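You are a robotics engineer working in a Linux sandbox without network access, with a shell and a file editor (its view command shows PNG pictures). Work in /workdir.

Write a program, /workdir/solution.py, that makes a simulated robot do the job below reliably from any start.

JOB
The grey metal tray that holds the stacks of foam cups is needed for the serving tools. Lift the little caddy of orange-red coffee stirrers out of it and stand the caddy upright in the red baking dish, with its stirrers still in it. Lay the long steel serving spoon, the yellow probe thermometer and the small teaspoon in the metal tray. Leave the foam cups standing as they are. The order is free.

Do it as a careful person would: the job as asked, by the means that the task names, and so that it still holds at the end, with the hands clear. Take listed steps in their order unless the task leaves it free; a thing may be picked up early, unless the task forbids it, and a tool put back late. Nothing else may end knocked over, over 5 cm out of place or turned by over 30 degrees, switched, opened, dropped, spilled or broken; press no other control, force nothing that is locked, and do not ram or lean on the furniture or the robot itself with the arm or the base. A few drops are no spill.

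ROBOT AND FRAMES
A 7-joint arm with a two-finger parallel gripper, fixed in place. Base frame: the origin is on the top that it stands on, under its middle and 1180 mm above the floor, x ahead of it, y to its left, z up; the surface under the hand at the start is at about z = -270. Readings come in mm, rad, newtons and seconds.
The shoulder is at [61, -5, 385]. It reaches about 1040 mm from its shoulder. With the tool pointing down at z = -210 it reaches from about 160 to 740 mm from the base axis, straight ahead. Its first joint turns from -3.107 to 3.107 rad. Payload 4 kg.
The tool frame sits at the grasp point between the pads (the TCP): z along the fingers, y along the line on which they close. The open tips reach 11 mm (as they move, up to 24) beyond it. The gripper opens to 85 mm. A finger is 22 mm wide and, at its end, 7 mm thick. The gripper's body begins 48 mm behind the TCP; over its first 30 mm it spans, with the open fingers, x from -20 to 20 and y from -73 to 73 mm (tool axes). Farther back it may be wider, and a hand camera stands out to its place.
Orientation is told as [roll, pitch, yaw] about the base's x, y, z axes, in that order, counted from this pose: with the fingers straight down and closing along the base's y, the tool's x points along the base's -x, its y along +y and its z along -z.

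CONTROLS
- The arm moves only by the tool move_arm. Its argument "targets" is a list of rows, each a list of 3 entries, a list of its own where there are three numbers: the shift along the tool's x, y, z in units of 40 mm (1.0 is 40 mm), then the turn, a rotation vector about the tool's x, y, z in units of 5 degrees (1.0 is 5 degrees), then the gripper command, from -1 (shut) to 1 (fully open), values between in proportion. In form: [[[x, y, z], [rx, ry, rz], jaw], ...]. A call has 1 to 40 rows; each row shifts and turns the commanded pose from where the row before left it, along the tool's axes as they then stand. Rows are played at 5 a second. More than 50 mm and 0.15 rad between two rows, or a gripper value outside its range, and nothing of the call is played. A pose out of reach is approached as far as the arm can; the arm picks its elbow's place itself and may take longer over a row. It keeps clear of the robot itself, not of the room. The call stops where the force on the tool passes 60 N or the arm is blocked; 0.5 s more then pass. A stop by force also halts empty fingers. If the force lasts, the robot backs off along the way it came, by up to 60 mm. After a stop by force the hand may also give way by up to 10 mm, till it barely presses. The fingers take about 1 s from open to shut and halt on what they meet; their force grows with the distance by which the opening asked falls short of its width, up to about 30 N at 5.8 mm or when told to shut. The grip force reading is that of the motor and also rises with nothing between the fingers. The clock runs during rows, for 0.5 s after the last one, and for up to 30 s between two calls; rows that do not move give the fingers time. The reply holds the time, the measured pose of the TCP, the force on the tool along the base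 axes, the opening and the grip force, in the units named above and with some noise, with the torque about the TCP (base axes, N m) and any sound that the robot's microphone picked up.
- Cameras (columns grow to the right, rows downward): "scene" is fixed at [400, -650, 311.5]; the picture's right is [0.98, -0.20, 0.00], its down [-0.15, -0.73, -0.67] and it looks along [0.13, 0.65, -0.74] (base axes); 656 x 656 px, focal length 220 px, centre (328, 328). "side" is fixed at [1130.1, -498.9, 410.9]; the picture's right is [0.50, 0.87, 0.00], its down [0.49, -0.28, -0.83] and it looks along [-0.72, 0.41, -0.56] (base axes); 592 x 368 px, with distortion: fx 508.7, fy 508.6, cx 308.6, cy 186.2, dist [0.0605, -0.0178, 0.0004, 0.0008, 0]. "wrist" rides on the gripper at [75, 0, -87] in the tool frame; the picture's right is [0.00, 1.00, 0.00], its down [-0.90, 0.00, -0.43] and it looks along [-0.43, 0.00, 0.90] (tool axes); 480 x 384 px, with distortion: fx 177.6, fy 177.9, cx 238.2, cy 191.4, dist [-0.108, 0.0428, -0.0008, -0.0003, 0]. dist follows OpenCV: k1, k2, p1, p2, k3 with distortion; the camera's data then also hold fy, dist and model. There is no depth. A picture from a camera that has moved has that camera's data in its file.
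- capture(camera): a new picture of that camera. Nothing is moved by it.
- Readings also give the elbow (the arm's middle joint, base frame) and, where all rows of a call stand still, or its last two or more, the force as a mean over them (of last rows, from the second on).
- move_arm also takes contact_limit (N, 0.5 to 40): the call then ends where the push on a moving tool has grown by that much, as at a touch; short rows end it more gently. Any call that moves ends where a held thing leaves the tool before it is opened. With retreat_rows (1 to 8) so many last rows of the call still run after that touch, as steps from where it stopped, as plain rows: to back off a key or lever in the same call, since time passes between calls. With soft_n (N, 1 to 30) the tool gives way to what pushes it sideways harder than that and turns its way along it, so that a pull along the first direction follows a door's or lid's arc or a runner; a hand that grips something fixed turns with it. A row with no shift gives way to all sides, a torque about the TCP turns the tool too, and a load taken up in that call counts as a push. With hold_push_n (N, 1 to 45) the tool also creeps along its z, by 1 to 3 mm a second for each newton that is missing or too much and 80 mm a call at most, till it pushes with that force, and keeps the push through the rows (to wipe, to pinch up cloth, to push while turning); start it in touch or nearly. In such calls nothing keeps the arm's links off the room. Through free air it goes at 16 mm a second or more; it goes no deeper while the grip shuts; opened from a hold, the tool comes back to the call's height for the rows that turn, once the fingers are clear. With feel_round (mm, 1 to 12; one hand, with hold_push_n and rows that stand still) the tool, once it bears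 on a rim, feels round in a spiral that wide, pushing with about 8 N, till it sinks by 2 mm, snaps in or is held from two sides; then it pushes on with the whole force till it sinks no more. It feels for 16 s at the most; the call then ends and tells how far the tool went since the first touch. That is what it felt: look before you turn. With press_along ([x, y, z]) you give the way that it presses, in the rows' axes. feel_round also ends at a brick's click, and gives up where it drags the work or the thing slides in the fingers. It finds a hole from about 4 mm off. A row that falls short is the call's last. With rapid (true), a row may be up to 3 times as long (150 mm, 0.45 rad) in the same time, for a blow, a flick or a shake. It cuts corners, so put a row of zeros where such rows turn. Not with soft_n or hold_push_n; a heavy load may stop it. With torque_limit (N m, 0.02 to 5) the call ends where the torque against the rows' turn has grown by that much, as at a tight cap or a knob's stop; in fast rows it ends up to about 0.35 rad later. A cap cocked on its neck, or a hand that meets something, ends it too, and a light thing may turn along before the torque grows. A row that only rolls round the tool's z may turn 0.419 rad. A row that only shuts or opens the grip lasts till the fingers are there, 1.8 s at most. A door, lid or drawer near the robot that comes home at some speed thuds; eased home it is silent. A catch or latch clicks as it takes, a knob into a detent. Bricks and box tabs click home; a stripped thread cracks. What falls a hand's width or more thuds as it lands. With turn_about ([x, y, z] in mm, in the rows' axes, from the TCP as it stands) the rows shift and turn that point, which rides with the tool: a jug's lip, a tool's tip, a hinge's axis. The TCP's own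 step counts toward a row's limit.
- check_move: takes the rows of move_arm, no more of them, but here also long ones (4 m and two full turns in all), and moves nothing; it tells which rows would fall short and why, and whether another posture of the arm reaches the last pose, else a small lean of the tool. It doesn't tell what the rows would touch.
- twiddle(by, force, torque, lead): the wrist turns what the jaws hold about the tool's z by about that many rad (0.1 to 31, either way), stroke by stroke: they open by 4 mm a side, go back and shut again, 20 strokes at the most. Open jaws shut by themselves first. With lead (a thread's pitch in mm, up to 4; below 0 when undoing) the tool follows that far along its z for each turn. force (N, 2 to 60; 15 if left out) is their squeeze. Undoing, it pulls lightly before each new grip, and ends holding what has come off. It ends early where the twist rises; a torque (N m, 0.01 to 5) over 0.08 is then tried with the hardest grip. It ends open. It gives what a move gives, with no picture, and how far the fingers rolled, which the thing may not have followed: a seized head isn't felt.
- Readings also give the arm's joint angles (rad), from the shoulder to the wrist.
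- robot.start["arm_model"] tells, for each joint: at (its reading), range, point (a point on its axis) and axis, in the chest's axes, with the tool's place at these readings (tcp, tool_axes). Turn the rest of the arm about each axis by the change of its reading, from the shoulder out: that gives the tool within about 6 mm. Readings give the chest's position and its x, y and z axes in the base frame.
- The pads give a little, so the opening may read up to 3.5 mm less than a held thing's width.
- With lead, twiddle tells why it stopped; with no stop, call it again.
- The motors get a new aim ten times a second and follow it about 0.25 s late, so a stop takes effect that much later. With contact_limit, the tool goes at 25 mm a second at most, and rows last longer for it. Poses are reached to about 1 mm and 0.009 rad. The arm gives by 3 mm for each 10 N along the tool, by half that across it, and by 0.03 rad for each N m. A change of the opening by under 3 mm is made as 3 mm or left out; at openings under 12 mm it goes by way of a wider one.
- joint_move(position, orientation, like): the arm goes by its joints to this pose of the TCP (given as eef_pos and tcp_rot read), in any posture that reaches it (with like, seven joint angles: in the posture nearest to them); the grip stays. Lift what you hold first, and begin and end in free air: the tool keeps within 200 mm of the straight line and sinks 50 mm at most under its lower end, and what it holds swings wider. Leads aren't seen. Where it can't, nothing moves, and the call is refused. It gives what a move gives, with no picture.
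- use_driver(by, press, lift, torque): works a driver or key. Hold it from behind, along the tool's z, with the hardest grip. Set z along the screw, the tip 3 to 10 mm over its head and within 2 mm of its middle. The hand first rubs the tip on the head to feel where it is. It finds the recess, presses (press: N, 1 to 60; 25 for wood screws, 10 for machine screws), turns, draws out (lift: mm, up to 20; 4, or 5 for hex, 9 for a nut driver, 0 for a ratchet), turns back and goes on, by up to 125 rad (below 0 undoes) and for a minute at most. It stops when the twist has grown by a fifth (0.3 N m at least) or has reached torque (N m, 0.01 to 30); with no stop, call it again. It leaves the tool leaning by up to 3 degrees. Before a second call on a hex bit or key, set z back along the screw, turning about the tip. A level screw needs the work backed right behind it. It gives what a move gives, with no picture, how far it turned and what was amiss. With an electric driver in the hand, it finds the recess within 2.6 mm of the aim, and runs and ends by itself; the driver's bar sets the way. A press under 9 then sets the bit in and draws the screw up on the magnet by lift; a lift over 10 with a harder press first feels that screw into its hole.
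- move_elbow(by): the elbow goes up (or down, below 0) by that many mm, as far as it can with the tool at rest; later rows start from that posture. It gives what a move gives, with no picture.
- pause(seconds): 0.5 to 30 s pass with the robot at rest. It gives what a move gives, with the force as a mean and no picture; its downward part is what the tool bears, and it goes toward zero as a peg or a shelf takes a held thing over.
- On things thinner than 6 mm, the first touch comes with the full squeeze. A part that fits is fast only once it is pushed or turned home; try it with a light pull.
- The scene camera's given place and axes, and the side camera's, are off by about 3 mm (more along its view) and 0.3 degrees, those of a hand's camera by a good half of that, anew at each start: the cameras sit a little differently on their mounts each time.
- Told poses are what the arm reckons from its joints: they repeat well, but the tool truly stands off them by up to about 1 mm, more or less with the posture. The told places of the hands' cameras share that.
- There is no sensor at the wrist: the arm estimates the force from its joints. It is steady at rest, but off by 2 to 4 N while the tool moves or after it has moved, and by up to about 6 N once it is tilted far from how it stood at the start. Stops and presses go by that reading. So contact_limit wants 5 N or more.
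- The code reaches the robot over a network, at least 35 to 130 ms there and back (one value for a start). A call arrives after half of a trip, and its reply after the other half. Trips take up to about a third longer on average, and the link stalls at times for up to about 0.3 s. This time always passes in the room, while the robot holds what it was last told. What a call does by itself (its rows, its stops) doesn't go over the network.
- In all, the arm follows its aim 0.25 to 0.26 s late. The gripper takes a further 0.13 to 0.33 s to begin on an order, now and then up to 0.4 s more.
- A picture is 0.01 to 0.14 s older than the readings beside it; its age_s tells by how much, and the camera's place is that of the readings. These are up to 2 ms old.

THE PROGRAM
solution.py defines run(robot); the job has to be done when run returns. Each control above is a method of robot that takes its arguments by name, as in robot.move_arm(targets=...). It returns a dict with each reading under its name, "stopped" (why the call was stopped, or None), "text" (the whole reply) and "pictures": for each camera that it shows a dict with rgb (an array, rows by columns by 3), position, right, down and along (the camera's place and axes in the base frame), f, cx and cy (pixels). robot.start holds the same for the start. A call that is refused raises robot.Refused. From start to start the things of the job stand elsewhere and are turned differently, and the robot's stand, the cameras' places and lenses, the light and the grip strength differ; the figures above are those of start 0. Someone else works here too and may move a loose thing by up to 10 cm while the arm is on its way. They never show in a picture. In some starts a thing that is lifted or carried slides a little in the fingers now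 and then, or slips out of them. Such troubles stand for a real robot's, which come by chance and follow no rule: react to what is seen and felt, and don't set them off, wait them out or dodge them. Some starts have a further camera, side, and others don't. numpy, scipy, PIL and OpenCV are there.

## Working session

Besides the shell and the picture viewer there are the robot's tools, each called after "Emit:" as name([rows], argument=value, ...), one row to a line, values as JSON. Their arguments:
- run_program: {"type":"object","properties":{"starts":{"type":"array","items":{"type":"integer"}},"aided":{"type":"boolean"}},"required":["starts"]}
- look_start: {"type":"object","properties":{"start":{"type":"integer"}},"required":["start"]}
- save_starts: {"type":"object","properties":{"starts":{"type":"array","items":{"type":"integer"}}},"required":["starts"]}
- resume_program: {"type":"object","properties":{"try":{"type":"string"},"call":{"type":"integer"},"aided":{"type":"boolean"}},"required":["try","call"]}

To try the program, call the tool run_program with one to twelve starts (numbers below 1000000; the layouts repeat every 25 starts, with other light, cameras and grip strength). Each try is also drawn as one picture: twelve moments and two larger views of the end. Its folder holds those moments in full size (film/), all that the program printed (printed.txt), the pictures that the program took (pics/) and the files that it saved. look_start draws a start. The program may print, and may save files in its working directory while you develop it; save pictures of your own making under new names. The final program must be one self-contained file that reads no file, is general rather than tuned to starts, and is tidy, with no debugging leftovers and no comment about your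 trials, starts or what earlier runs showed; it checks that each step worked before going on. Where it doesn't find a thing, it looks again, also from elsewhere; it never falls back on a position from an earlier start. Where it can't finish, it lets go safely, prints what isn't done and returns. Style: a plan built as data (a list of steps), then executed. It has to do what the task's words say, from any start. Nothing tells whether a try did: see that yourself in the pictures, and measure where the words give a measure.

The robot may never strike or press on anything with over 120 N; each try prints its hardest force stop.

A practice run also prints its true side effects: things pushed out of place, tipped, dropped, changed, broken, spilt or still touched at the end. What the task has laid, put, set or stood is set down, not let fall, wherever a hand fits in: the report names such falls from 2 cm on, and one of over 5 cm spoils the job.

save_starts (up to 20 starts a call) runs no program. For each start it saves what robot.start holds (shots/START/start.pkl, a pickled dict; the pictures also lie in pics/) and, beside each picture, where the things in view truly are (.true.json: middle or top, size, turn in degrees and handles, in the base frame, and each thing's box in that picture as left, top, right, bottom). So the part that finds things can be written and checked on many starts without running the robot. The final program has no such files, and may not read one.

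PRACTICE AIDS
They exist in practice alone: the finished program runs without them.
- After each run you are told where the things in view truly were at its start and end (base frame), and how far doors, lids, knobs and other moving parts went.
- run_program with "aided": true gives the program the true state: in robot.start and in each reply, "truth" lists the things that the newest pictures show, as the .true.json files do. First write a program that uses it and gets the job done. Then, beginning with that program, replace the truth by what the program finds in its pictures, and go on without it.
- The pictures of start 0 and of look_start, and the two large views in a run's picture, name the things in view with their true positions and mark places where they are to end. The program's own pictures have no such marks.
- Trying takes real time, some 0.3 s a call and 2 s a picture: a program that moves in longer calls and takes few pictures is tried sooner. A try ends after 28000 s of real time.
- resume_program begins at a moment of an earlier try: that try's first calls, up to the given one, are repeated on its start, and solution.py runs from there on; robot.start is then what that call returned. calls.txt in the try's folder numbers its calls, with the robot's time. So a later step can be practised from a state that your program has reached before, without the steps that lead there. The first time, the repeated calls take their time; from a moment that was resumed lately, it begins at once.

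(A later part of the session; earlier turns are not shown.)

Emit:
run_program(starts=[901,910,913,916,919,921,932,939,950,953,962,973])

```text
start 901: the program ran to its end; ended at 331 s after 194 calls; force stops 0; side effects: none; picture: runs/041_start901/film.png
truly, at the start (base frame, mm): stirrer caddy middle [803.0, 3.0, 27.0], turned 91.0 degrees; dish top [492.0, 179.0, 5.0], turned -86.0 degrees; serving spoon middle [291.0, -78.0, 11.0], turned -116.0 degrees; galvanised cup tray top [843.0, -64.0, 3.0], turned 91.0 degrees; probe thermometer middle [827.0, 293.0, 10.0], turned 114.0 degrees; teaspoon middle [684.0, 269.0, 7.0], turned -80.0 degrees; baking dish middle [492.0, 179.0, 29.0], turned -86.0 degrees
truly, at the end (base frame, mm): stirrer caddy middle [494.0, 179.0, 28.0], turned 94.0 degrees; dish top [492.0, 179.0, 5.0], turned -86.0 degrees; serving spoon middle [796.0, -92.0, 15.0], turned -16.0 degrees; galvanised cup tray top [843.0, -64.0, 3.0], turned 91.0 degrees; probe thermometer middle [797.0, -4.0, 14.0], turned 1.0 degrees; teaspoon middle [774.0, -44.0, 11.0], turned -11.0 degrees; coffee stirrer middle [502.0, 191.0, 43.0], turned 94.0 degrees; coffee stirrer middle [503.0, 179.0, 43.0], turned 94.0 degrees; coffee stirrer middle [501.0, 203.0, 43.0], turned 94.0 degrees; coffee stirrer middle [504.0, 167.0, 43.0], turned 94.0 degrees; coffee stirrer middle [505.0, 155.0, 43.0], turned 94.0 degrees; baking dish middle [492.0, 179.0, 29.0], turned -86.0 degrees
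truly, parts that move: probe thermometer on button slides from 0 (shut) to 4 (open) mm: -0 at the start, -0 to -0 on the way, -0 at the end; tea towel drawer slides from 0 (shut) to 400 (open) mm: 0 at the start, 0 to 0 on the way, 0 at the end; spoon drawer slides from 0 (shut) to 400 (open) mm: 0 at the start, 0 to 0 on the way, 0 at the end
The job is done.

start 910: the program ran to its end; ended at 392 s after 230 calls; force stops 0; side effects: none; picture: runs/041_start910/film.png
truly, at the start (base frame, mm): stirrer caddy middle [560.0, 616.0, 27.0], turned 135.0 degrees; dish top [307.0, 256.0, 5.0], turned 104.0 degrees; serving spoon middle [-26.0, 334.0, 11.0], turned 23.0 degrees; galvanised cup tray top [635.0, 595.0, 3.0], turned 135.0 degrees; probe thermometer middle [422.0, 826.0, 10.0], turned -5.0 degrees; teaspoon middle [201.0, 635.0, 7.0], turned 159.0 degrees; dotted succulent pot middle [799.0, 333.0, 370.0], turned 148.0 degrees; baking dish middle [307.0, 256.0, 29.0], turned 104.0 degrees
truly, at the end (base frame, mm): stirrer caddy middle [307.0, 256.0, 28.0], turned 104.0 degrees; dish top [307.0, 256.0, 5.0], turned 104.0 degrees; serving spoon middle [598.0, 569.0, 15.0], turned -117.0 degrees; galvanised cup tray top [635.0, 595.0, 3.0], turned 135.0 degrees; probe thermometer middle [539.0, 598.0, 14.0], turned 50.0 degrees; teaspoon middle [667.0, 547.0, 11.0], turned 45.0 degrees; coffee stirrer middle [318.0, 246.0, 43.0], turned 104.0 degrees; coffee stirrer middle [315.0, 258.0, 43.0], turned 104.0 degrees; coffee stirrer middle [321.0, 234.0, 43.0], turned 104.0 degrees; coffee stirrer middle [312.0, 269.0, 43.0], turned 104.0 degrees; coffee stirrer middle [310.0, 281.0, 43.0], turned 104.0 degrees; baking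 dish middle [307.0, 256.0, 29.0], turned 104.0 degrees
truly, parts that move: tea towel drawer slides from 0 (shut) to 400 (open) mm: 0 at the start, 0 to 0 on the way, 0 at the end; serving spoon drawer slides from 0 (shut) to 400 (open) mm: 0 at the start, 0 to 0 on the way, 0 at the end; probe thermometer on button slides from 0 (shut) to 4 (open) mm: -0 at the start, -0 to -0 on the way, -0 at the end; spoon drawer slides from 0 (shut) to 400 (open) mm: 0 at the start, 0 to 0 on the way, 0 at the end
serving spoon: the serving spoon seems to have slid in the fingers
The job is done.

start 913: the program ran to its end; ended at 403 s after 247 calls; force stops 0; side effects: none; picture: runs/041_start913/film.png
truly, at the start (base frame, mm): stirrer caddy middle [250.0, -462.0, -243.0], turned -178.0 degrees; dish top [520.0, 1.0, -265.0], turned -4.0 degrees; serving spoon middle [304.0, 172.0, -259.0], turned -15.0 degrees; galvanised cup tray top [316.0, -421.0, -267.0], turned -178.0 degrees; probe thermometer middle [687.0, -415.0, -260.0], turned -113.0 degrees; teaspoon middle [686.0, -209.0, -263.0], turned 114.0 degrees; foam cup middle [394.0, -273.0, 42.0], turned -178.0 degrees; foam cup middle [394.0, -273.0, 25.0], turned -178.0 degrees; foam cup middle [394.0, -273.0, 9.0], turned -178.0 degrees; foam cup middle [394.0, -273.0, -8.0], turned -178.0 degrees; foam cup middle [310.0, -286.0, -24.0], turned -178.0 degrees; foam cup middle [394.0, -273.0, -24.0], turned -178.0 degrees; foam cup middle [310.0, -286.0, -40.0], turned -178.0 degrees; foam cup middle [394.0, -273.0, -41.0], turned -178.0 degrees; foam cup middle [310.0, -286.0, -57.0], turned -178.0 degrees; foam cup middle [394.0, -273.0, -57.0], turned -178.0 degrees
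truly, at the end (base frame, mm): stirrer caddy middle [519.0, 5.0, -242.0], turned -155.0 degrees; dish top [520.0, 1.0, -265.0], turned -4.0 degrees; serving spoon middle [314.0, -465.0, -255.0], turned -72.0 degrees; galvanised cup tray top [316.0, -421.0, -267.0], turned -178.0 degrees; probe thermometer middle [255.0, -482.0, -256.0], turned -82.0 degrees; teaspoon middle [396.0, -480.0, -259.0], turned 100.0 degrees; foam cup middle [394.0, -273.0, 42.0], turned -178.0 degrees; foam cup middle [394.0, -273.0, 25.0], turned -178.0 degrees; foam cup middle [394.0, -273.0, 9.0], turned -178.0 degrees; foam cup middle [394.0, -273.0, -8.0], turned -178.0 degrees; foam cup middle [394.0, -273.0, -24.0], turned -178.0 degrees; foam cup middle [394.0, -273.0, -41.0], turned -178.0 degrees; coffee stirrer middle [505.0, 7.0, -227.0], turned -155.0 degrees; coffee stirrer middle [516.0, 12.0, -227.0], turned -155.0 degrees; foam cup middle [394.0, -273.0, -57.0], turned -178.0 degrees; coffee stirrer middle [494.0, 2.0, -227.0], turned -155.0 degrees
truly, parts that move: tea towel drawer slides from 0 (shut) to 400 (open) mm: 0 at the start, 0 to 0 on the way, 0 at the end; probe thermometer on button slides from 0 (shut) to 4 (open) mm: -0 at the start, -0 to -0 on the way, -0 at the end; spoon drawer slides from 0 (shut) to 400 (open) mm: 0 at the start, 0 to 0 on the way, 0 at the end
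The job is done.

start 916: the program ran to its end; ended at 347 s after 205 calls; force stops 0; side effects: none; picture: runs/041_start916/film.png
truly, at the start (base frame, mm): stirrer caddy middle [546.0, 6.0, -243.0], turned 45.0 degrees; dish top [368.0, 269.0, -265.0], turned 45.0 degrees; serving spoon middle [261.0, 433.0, -259.0], turned 71.0 degrees; galvanised cup tray top [525.0, -69.0, -267.0], turned 45.0 degrees; probe thermometer middle [741.0, 146.0, -260.0], turned -102.0 degrees; teaspoon middle [544.0, 175.0, -263.0], turned -41.0 degrees; foam cup middle [621.0, -164.0, -24.0], turned 45.0 degrees; foam cup middle [568.0, -231.0, 42.0], turned 45.0 degrees; foam cup middle [568.0, -231.0, 25.0], turned 45.0 degrees; foam cup middle [621.0, -164.0, -40.0], turned 45.0 degrees; foam cup middle [568.0, -231.0, 9.0], turned 45.0 degrees; foam cup middle [568.0, -231.0, -8.0], turned 45.0 degrees; foam cup middle [621.0, -164.0, -57.0], turned 45.0 degrees; foam cup middle [568.0, -231.0, -24.0], turned 45.0 degrees; foam cup middle [621.0, -164.0, -73.0], turned 45.0 degrees; foam cup middle [568.0, -231.0, -41.0], turned 45.0 degrees
truly, at the end (base frame, mm): stirrer caddy middle [366.0, 271.0, -242.0], turned 61.0 degrees; dish top [368.0, 269.0, -265.0], turned 45.0 degrees; serving spoon middle [438.0, -76.0, -255.0], turned -35.0 degrees; galvanised cup tray top [525.0, -69.0, -267.0], turned 45.0 degrees; probe thermometer middle [536.0, 10.0, -256.0], turned 135.0 degrees; teaspoon middle [442.0, -9.0, -259.0], turned -46.0 degrees; coffee stirrer middle [368.0, 256.0, -227.0], turned 61.0 degrees; coffee stirrer middle [374.0, 267.0, -227.0], turned 61.0 degrees; coffee stirrer middle [362.0, 246.0, -227.0], turned 61.0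 degrees; coffee stirrer middle [380.0, 277.0, -227.0], turned 61.0 degrees; coffee stirrer middle [386.0, 288.0, -227.0], turned 61.0 degrees; baking dish middle [368.0, 269.0, -241.0], turned 45.0 degrees
truly, parts that move: probe thermometer on button slides from 0 (shut) to 4 (open) mm: -0 at the start, -0 to -0 on the way, -0 at the end; tea towel drawer slides from 0 (shut) to 400 (open) mm: 0 at the start, 0 to 0 on the way, 0 at the end; spoon drawer slides from 0 (shut) to 400 (open) mm: 0 at the start, 0 to 0 on the way, 0 at the end
serving spoon: the serving spoon does not show where it was
The job is done.

start 919: the program ran to its end; ended at 382 s after 230 calls; force stops 0; side effects: none; picture: runs/041_start919/film.png
truly, at the start (base frame, mm): stirrer caddy middle [243.0, -297.0, -243.0], turned 174.0 degrees; dish top [384.0, 110.0, -265.0], turned -175.0 degrees; serving spoon middle [358.0, 393.0, -259.0], turned 67.0 degrees; galvanised cup tray top [315.0, -266.0, -267.0], turned 174.0 degrees; probe thermometer middle [583.0, -225.0, -260.0], turned 81.0 degrees; teaspoon middle [650.0, -255.0, -263.0], turned -91.0 degrees; foam cup middle [414.0, -131.0, 42.0], turned 174.0 degrees; foam cup middle [414.0, -131.0, 25.0], turned 174.0 degrees; foam cup middle [414.0, -131.0, 9.0], turned 174.0 degrees; foam cup middle [414.0, -131.0, -8.0], turned 174.0 degrees; foam cup middle [414.0, -131.0, -24.0], turned 174.0 degrees; foam cup middle [414.0, -131.0, -41.0], turned 174.0 degrees; foam cup middle [414.0, -131.0, -57.0], turned 174.0 degrees; foam cup middle [414.0, -131.0, -73.0], turned 174.0 degrees; foam cup middle [414.0, -131.0, -90.0], turned 174.0 degrees; foam cup middle [414.0, -131.0, -106.0],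 turned 174.0 degrees
truly, at the end (base frame, mm): stirrer caddy middle [381.0, 112.0, -242.0], turned -130.0 degrees; dish top [384.0, 110.0, -265.0], turned -175.0 degrees; serving spoon middle [305.0, -309.0, -255.0], turned -78.0 degrees; galvanised cup tray top [315.0, -266.0, -267.0], turned 174.0 degrees; probe thermometer middle [378.0, -316.0, -256.0], turned 96.0 degrees; teaspoon middle [256.0, -322.0, -259.0], turned -91.0 degrees; foam cup middle [414.0, -131.0, 42.0], turned 174.0 degrees; foam cup middle [414.0, -131.0, 25.0], turned 174.0 degrees; foam cup middle [414.0, -131.0, 9.0], turned 174.0 degrees; foam cup middle [414.0, -131.0, -8.0], turned 174.0 degrees; foam cup middle [329.0, -132.0, -24.0], turned 174.0 degrees; foam cup middle [414.0, -131.0, -24.0], turned 174.0 degrees; foam cup middle [329.0, -132.0, -40.0], turned 174.0 degrees; foam cup middle [414.0, -131.0, -41.0], turned 174.0 degrees; foam cup middle [329.0, -132.0, -57.0], turned 174.0 degrees; foam cup middle [414.0, -131.0, -57.0], turned 174.0 degrees
truly, parts that move: probe thermometer on button slides from 0 (shut) to 4 (open) mm: -0 at the start, -0 to -0 on the way, -0 at the end
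The job is done.

start 921: the program ran to its end; ended at 421 s after 245 calls; force stops 0; side effects: none; picture: runs/041_start921/film.png
truly, at the start (base frame, mm): stirrer caddy middle [560.0, 616.0, 27.0], turned 135.0 degrees; dish top [123.0, 451.0, 5.0], turned 22.0 degrees; serving spoon middle [309.0, 121.0, 11.0], turned 61.0 degrees; galvanised cup tray top [635.0, 595.0, 3.0], turned 135.0 degrees; probe thermometer middle [237.0, 652.0, 10.0], turned -39.0 degrees; teaspoon middle [458.0, 704.0, 7.0], turned -164.0 degrees; baking dish middle [123.0, 451.0, 29.0], turned 22.0 degrees; probe thermometer on button middle [307.0, 596.0, 28.0], slid to -0.0 (shut 0.0, open 4.0); tea towel drawer middle [167.0, 416.0, -168.0], slid to 0.0 (shut 0.0, open 400.0)
truly, at the end (base frame, mm): stirrer caddy middle [121.0, 450.0, 28.0], turned 172.0 degrees; dish top [123.0, 451.0, 5.0], turned 22.0 degrees; serving spoon middle [595.0, 541.0, 15.0], turned -175.0 degrees; galvanised cup tray top [635.0, 595.0, 3.0], turned 135.0 degrees; probe thermometer middle [614.0, 611.0, 14.0], turned -175.0 degrees; teaspoon middle [615.0, 473.0, 11.0], turned -147.0 degrees; coffee stirrer middle [146.0, 455.0, 43.0], turned 172.0 degrees; coffee stirrer middle [135.0, 457.0, 43.0], turned 172.0 degrees; coffee stirrer middle [123.0, 459.0, 43.0], turned 172.0 degrees; coffee stirrer middle [111.0, 460.0, 43.0], turned 172.0 degrees; coffee stirrer middle [99.0, 462.0, 43.0], turned 172.0 degrees; baking dish middle [123.0, 451.0, 29.0], turned 22.0 degrees
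truly, parts that move: probe thermometer on button slides from 0 (shut) to 4 (open) mm: -0 at the start, -0 to -0 on the way, -0 at the end; tea towel drawer slides from 0 (shut) to 400 (open) mm: 0 at the start, 0 to 0 on the way, 0 at the end
serving spoon: the serving spoon does not show where it was
teaspoon: the teaspoon seems to have slid in the fingers
The job is done.

start 932: the program ran to its end; ended at 333 s after 207 calls; force stops 0; side effects: none; picture: runs/041_start932/film.png
truly, at the start (base frame, mm): stirrer caddy middle [390.0, -281.0, -243.0], turned 0.0 degrees; dish top [437.0, 46.0, -265.0], turned 179.0 degrees; serving spoon middle [474.0, 230.0, -259.0], turned -158.0 degrees; galvanised cup tray top [322.0, -320.0, -267.0], turned 0.0 degrees; probe thermometer middle [619.0, -355.0, -260.0], turned 30.0 degrees; teaspoon middle [674.0, -190.0, -263.0], turned 174.0 degrees; foam cup middle [323.0, -455.0, -24.0], turned 0.0 degrees; foam cup middle [323.0, -455.0, -40.0], turned 0.0 degrees; foam cup middle [323.0, -455.0, -57.0], turned 0.0 degrees; foam cup middle [238.0, -465.0, 42.0], turned 0.0 degrees; foam cup middle [238.0, -465.0, 25.0], turned 0.0 degrees; foam cup middle [323.0, -455.0, -73.0], turned 0.0 degrees; foam cup middle [238.0, -465.0, 9.0], turned 0.0 degrees; foam cup middle [238.0, -465.0, -8.0], turned 0.0 degrees; foam cup middle [408.0, -455.0, -106.0], turned 0.0 degrees; foam cup middle [323.0, -455.0, -90.0], turned 0.0 degrees
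truly, at the end (base frame, mm): stirrer caddy middle [438.0, 50.0, -242.0], turned 29.0 degrees; dish top [437.0, 46.0, -265.0], turned 179.0 degrees; serving spoon middle [330.0, -267.0, -255.0], turned 108.0 degrees; galvanised cup tray top [322.0, -320.0, -267.0], turned 0.0 degrees; probe thermometer middle [259.0, -280.0, -256.0], turned -78.0 degrees; teaspoon middle [403.0, -292.0, -259.0], turned 90.0 degrees; coffee stirrer middle [432.0, 37.0, -227.0], turned 29.0 degrees; coffee stirrer middle [443.0, 43.0, -227.0], turned 29.0 degrees; coffee stirrer middle [421.0, 31.0, -227.0], turned 29.0 degrees; coffee stirrer middle [453.0, 48.0, -227.0], turned 29.0 degrees; coffee stirrer middle [464.0, 54.0, -227.0], turned 29.0 degrees; baking dish middle [437.0, 46.0, -241.0], turned 179.0 degrees
truly, parts that move: probe thermometer on button slides from 0 (shut) to 4 (open) mm: -0 at the start, -0 to -0 on the way, -0 at the end; spoon drawer slides from 0 (shut) to 400 (open) mm: 0 at the start, 0 to 0 on the way, 0 at the end
The job is done.

start 939: the program ran to its end; ended at 1223 s after 615 calls; force stops 0; side effects: teaspoon on the floor; teaspoon was dropped, not set down; picture: runs/041_start939/film.png
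truly, at the start (base frame, mm): stirrer caddy middle [317.0, -501.0, -243.0], turned -178.0 degrees; dish top [399.0, 18.0, -265.0], turned 9.0 degrees; serving spoon middle [301.0, 323.0, -259.0], turned -108.0 degrees; galvanised cup tray top [384.0, -460.0, -267.0], turned -178.0 degrees; probe thermometer middle [622.0, -242.0, -260.0], turned 92.0 degrees; teaspoon middle [695.0, -271.0, -263.0], turned 73.0 degrees; foam cup middle [463.0, -312.0, 42.0], turned -178.0 degrees; foam cup middle [463.0, -312.0, 25.0], turned -178.0 degrees; foam cup middle [463.0, -312.0, 9.0], turned -178.0 degrees; foam cup middle [463.0, -312.0, -8.0], turned -178.0 degrees; foam cup middle [463.0, -312.0, -24.0], turned -178.0 degrees; foam cup middle [379.0, -325.0, -24.0], turned -178.0 degrees; foam cup middle [463.0, -312.0, -41.0], turned -178.0 degrees; foam cup middle [379.0, -325.0, -40.0], turned -178.0 degrees; foam cup middle [463.0, -312.0, -57.0], turned -178.0 degrees; foam cup middle [379.0, -325.0, -57.0], turned -178.0 degrees
truly, at the end (base frame, mm): stirrer caddy middle [402.0, 22.0, -242.0], turned -171.0 degrees; dish top [399.0, 18.0, -265.0], turned 9.0 degrees; serving spoon middle [459.0, -510.0, -255.0], turned 104.0 degrees; galvanised cup tray top [384.0, -460.0, -267.0], turned -178.0 degrees; probe thermometer middle [332.0, -522.0, -256.0], turned 92.0 degrees; teaspoon middle [941.0, -583.0, -1172.0], turned -119.0 degrees; foam cup middle [463.0, -312.0, 42.0], turned -178.0 degrees; foam cup middle [463.0, -312.0, 25.0], turned -178.0 degrees; foam cup middle [463.0, -312.0, 9.0], turned -178.0 degrees; coffee stirrer middle [377.0, 26.0, -227.0], turned -171.0 degrees; coffee stirrer middle [389.0, 28.0, -227.0], turned -171.0 degrees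; coffee stirrer middle [401.0, 30.0, -227.0], turned -171.0 degrees; coffee stirrer middle [413.0, 32.0, -227.0], turned -171.0 degrees; coffee stirrer middle [424.0, 34.0, -227.0], turned -171.0 degrees; foam cup middle [463.0, -312.0, -8.0], turned -178.0 degrees; foam cup middle [463.0, -312.0, -24.0], turned -178.0 degrees
truly, parts that move: probe thermometer on button slides from 0 (shut) to 4 (open) mm: -0 at the start, -0 to -0 on the way, -0 at the end; tea towel drawer slides from 0 (shut) to 400 (open) mm: 0 at the start, 0 to 0 on the way, 0 at the end; spoon drawer slides from 0 (shut) to 400 (open) mm: 0 at the start, 0 to 0 on the way, 0 at the end; serving spoon drawer slides from 0 (shut) to 400 (open) mm: 0 at the start, 0 to 0 on the way, 0 at the end
teaspoon: the teaspoon seems to have slid in the fingers
teaspoon: stopped in row 5: the held thing left the tool; the commanded pose is now the measured one
teaspoon: stopped in row 6: the held thing left the tool; the commanded pose is now the measured one
teaspoon: the teaspoon is not in sight
teaspoon: the teaspoon is not in sight
Not done: lay the teaspoon in the tray (the teaspoon is not in the metal tray)

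start 950: the program ran to its end; ended at 336 s after 199 calls; force stops 0; side effects: none; picture: runs/041_start950/film.png
truly, at the start (base frame, mm): stirrer caddy middle [390.0, -281.0, -243.0], turned 0.0 degrees; dish top [479.0, 154.0, -265.0], turned -141.0 degrees; serving spoon middle [413.0, 428.0, -259.0], turned -4.0 degrees; galvanised cup tray top [322.0, -320.0, -267.0], turned 0.0 degrees; probe thermometer middle [658.0, -164.0, -260.0], turned 81.0 degrees; teaspoon middle [494.0, -154.0, -263.0], turned -87.0 degrees; foam cup middle [323.0, -455.0, -24.0], turned 0.0 degrees; foam cup middle [323.0, -455.0, -40.0], turned 0.0 degrees; foam cup middle [408.0, -455.0, -106.0], turned 0.0 degrees; foam cup middle [323.0, -455.0, -57.0], turned 0.0 degrees; foam cup middle [323.0, -455.0, -73.0], turned 0.0 degrees; foam cup middle [408.0, -455.0, -122.0], turned 0.0 degrees; foam cup middle [323.0, -455.0, -90.0], turned 0.0 degrees; foam cup middle [238.0, -465.0, 42.0], turned 0.0 degrees; foam cup middle [238.0, -465.0, 25.0], turned 0.0 degrees; foam cup middle [408.0, -455.0, -139.0], turned 0.0 degrees
truly, at the end (base frame, mm): stirrer caddy middle [478.0, 154.0, -242.0], turned 39.0 degrees; dish top [479.0, 154.0, -265.0], turned -141.0 degrees; serving spoon middle [256.0, -266.0, -255.0], turned -78.0 degrees; galvanised cup tray top [322.0, -320.0, -267.0], turned 0.0 degrees; probe thermometer middle [384.0, -275.0, -256.0], turned 89.0 degrees; teaspoon middle [304.0, -214.0, -259.0], turned -89.0 degrees; coffee stirrer middle [474.0, 139.0, -227.0], turned 39.0 degrees; coffee stirrer middle [484.0, 147.0, -227.0], turned 39.0 degrees; coffee stirrer middle [465.0, 132.0, -227.0], turned 39.0 degrees;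 coffee stirrer middle [493.0, 155.0, -227.0], turned 39.0 degrees; coffee stirrer middle [503.0, 162.0, -227.0], turned 39.0 degrees; baking dish middle [479.0, 154.0, -241.0], turned -141.0 degrees
truly, parts that move: probe thermometer on button slides from 0 (shut) to 4 (open) mm: -0 at the start, -0 to -0 on the way, -0 at the end; tea towel drawer slides from 0 (shut) to 400 (open) mm: 0 at the start, 0 to 0 on the way, 0 at the end; spoon drawer slides from 0 (shut) to 400 (open) mm: 0 at the start, 0 to 0 on the way, 0 at the end
The job is done.

start 953: the program ran to its end; ended at 337 s after 209 calls; force stops 0; side effects: none; picture: runs/041_start953/film.png
truly, at the start (base frame, mm): stirrer caddy middle [390.0, -331.0, -243.0], turned 0.0 degrees; dish top [592.0, 3.0, -265.0], turned -2.0 degrees; serving spoon middle [491.0, 351.0, -259.0], turned 33.0 degrees; galvanised cup tray top [322.0, -370.0, -267.0], turned 0.0 degrees; probe thermometer middle [628.0, -487.0, -260.0], turned 90.0 degrees; teaspoon middle [592.0, -296.0, -263.0], turned 58.0 degrees; foam cup middle [323.0, -505.0, -24.0], turned 0.0 degrees; foam cup middle [323.0, -505.0, -40.0], turned 0.0 degrees; foam cup middle [238.0, -515.0, 42.0], turned 0.0 degrees; foam cup middle [238.0, -515.0, 25.0], turned 0.0 degrees; foam cup middle [323.0, -505.0, -57.0], turned 0.0 degrees; foam cup middle [238.0, -515.0, 9.0], turned 0.0 degrees; foam cup middle [238.0, -515.0, -8.0], turned 0.0 degrees; foam cup middle [323.0, -505.0, -73.0], turned 0.0 degrees; foam cup middle [238.0, -515.0, -24.0], turned 0.0 degrees; foam cup middle [323.0, -505.0, -90.0], turned 0.0 degrees
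truly, at the end (base frame, mm): stirrer caddy middle [595.0, 5.0, -242.0], turned 13.0 degrees; dish top [592.0, 3.0, -265.0], turned -2.0 degrees; serving spoon middle [257.0, -315.0, -255.0], turned -78.0 degrees; galvanised cup tray top [322.0, -370.0, -267.0], turned 0.0 degrees; probe thermometer middle [385.0, -325.0, -256.0], turned 89.0 degrees; teaspoon middle [306.0, -267.0, -259.0], turned -90.0 degrees; coffee stirrer middle [585.0, -6.0, -227.0], turned 13.0 degrees; coffee stirrer middle [573.0, -9.0, -227.0], turned 13.0 degrees; coffee stirrer middle [597.0, -3.0, -227.0], turned 13.0 degrees; coffee stirrer middle [608.0, -1.0, -227.0], turned 13.0 degrees; coffee stirrer middle [620.0, 2.0, -227.0], turned 13.0 degrees; baking dish middle [592.0, 3.0, -241.0], turned -2.0 degrees
truly, parts that move: probe thermometer on button slides from 0 (shut) to 4 (open) mm: -0 at the start, -0 to -0 on the way, -0 at the end
The job is done.

start 962: the program ran to its end; ended at 344 s after 206 calls; force stops 0; side effects: none; picture: runs/041_start962/film.png
truly, at the start (base frame, mm): stirrer caddy middle [390.0, -281.0, -243.0], turned 0.0 degrees; dish top [450.0, 30.0, -265.0], turned 0.0 degrees; serving spoon middle [278.0, 292.0, -259.0], turned 159.0 degrees; galvanised cup tray top [322.0, -320.0, -267.0], turned 0.0 degrees; probe thermometer middle [676.0, -139.0, -260.0], turned -75.0 degrees; teaspoon middle [559.0, -159.0, -263.0], turned 120.0 degrees; baking dish middle [450.0, 30.0, -241.0], turned 0.0 degrees; probe thermometer on button middle [700.0, -226.0, -242.0], slid to -0.0 (shut 0.0, open 4.0)
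truly, at the end (base frame, mm): stirrer caddy middle [450.0, 31.0, -242.0], turned 15.0 degrees; dish top [450.0, 30.0, -265.0], turned 0.0 degrees; serving spoon middle [327.0, -270.0, -255.0], turned 108.0 degrees; galvanised cup tray top [322.0, -320.0, -267.0], turned 0.0 degrees; probe thermometer middle [254.0, -267.0, -256.0], turned -78.0 degrees; teaspoon middle [398.0, -280.0, -259.0], turned 88.0 degrees; coffee stirrer middle [441.0, 20.0, -227.0], turned 15.0 degrees; coffee stirrer middle [429.0, 17.0, -227.0], turned 15.0 degrees; coffee stirrer middle [452.0, 23.0, -227.0], turned 15.0 degrees; coffee stirrer middle [463.0, 26.0, -227.0], turned 15.0 degrees; coffee stirrer middle [475.0, 29.0, -227.0], turned 15.0 degrees; baking dish middle [450.0, 30.0, -241.0], turned 0.0 degrees
truly, parts that move: probe thermometer on button slides from 0 (shut) to 4 (open) mm: -0 at the start, -0 to -0 on the way, -0 at the end
The job is done.

start 973: the program ran to its end; ended at 347 s after 214 calls; force stops 0; side effects: none; picture: runs/041_start973/film.png
truly, at the start (base frame, mm): stirrer caddy middle [390.0, -281.0, -243.0], turned 0.0 degrees; dish top [450.0, 30.0, -265.0], turned 0.0 degrees; serving spoon middle [584.0, 260.0, -259.0], turned 54.0 degrees; galvanised cup tray top [322.0, -320.0, -267.0], turned 0.0 degrees; probe thermometer middle [636.0, -5.0, -260.0], turned -91.0 degrees; teaspoon middle [670.0, -233.0, -263.0], turned 91.0 degrees; foam cup middle [323.0, -455.0, -24.0], turned 0.0 degrees; foam cup middle [238.0, -465.0, 42.0], turned 0.0 degrees; foam cup middle [238.0, -465.0, 25.0], turned 0.0 degrees; foam cup middle [323.0, -455.0, -40.0], turned 0.0 degrees; foam cup middle [238.0,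 -465.0, 9.0], turned 0.0 degrees; foam cup middle [323.0, -455.0, -57.0], turned 0.0 degrees; foam cup middle [238.0, -465.0, -8.0], turned 0.0 degrees; foam cup middle [238.0, -465.0, -24.0], turned 0.0 degrees; foam cup middle [323.0, -455.0, -73.0], turned 0.0 degrees; foam cup middle [238.0, -465.0, -41.0], turned 0.0 degrees
truly, at the end (base frame, mm): stirrer caddy middle [449.0, 31.0, -242.0], turned 16.0 degrees; dish top [450.0, 30.0, -265.0], turned 0.0 degrees; serving spoon middle [256.0, -266.0, -255.0], turned -79.0 degrees; galvanised cup tray top [322.0, -320.0, -267.0], turned 0.0 degrees; probe thermometer middle [368.0, -260.0, -256.0], turned -90.0 degrees; teaspoon middle [304.0, -234.0, -259.0], turned 90.0 degrees; coffee stirrer middle [440.0, 19.0, -227.0], turned 16.0 degrees; coffee stirrer middle [428.0, 16.0, -227.0], turned 16.0 degrees; coffee stirrer middle [452.0, 22.0, -227.0], turned 16.0 degrees; coffee stirrer middle [463.0, 26.0, -227.0], turned 16.0 degrees; coffee stirrer middle [475.0, 29.0, -227.0], turned 16.0 degrees; baking dish middle [450.0, 30.0, -241.0], turned 0.0 degrees
truly, parts that move: probe thermometer on button slides from 0 (shut) to 4 (open) mm: -0 at the start, -0 to -0 on the way, -0 at the end; tea towel drawer slides from 0 (shut) to 400 (open) mm: 0 at the start, 0 to 0 on the way, 0 at the end; serving spoon drawer slides from 0 (shut) to 400 (open) mm: 0 at the start, 0 to 0 on the way, 0 at the end; spoon drawer slides from 0 (shut) to 400 (open) mm: 0 at the start, 0 to 0 on the way, 0 at the end
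teaspoon: the teaspoon does not show where it was
The job is done.
```

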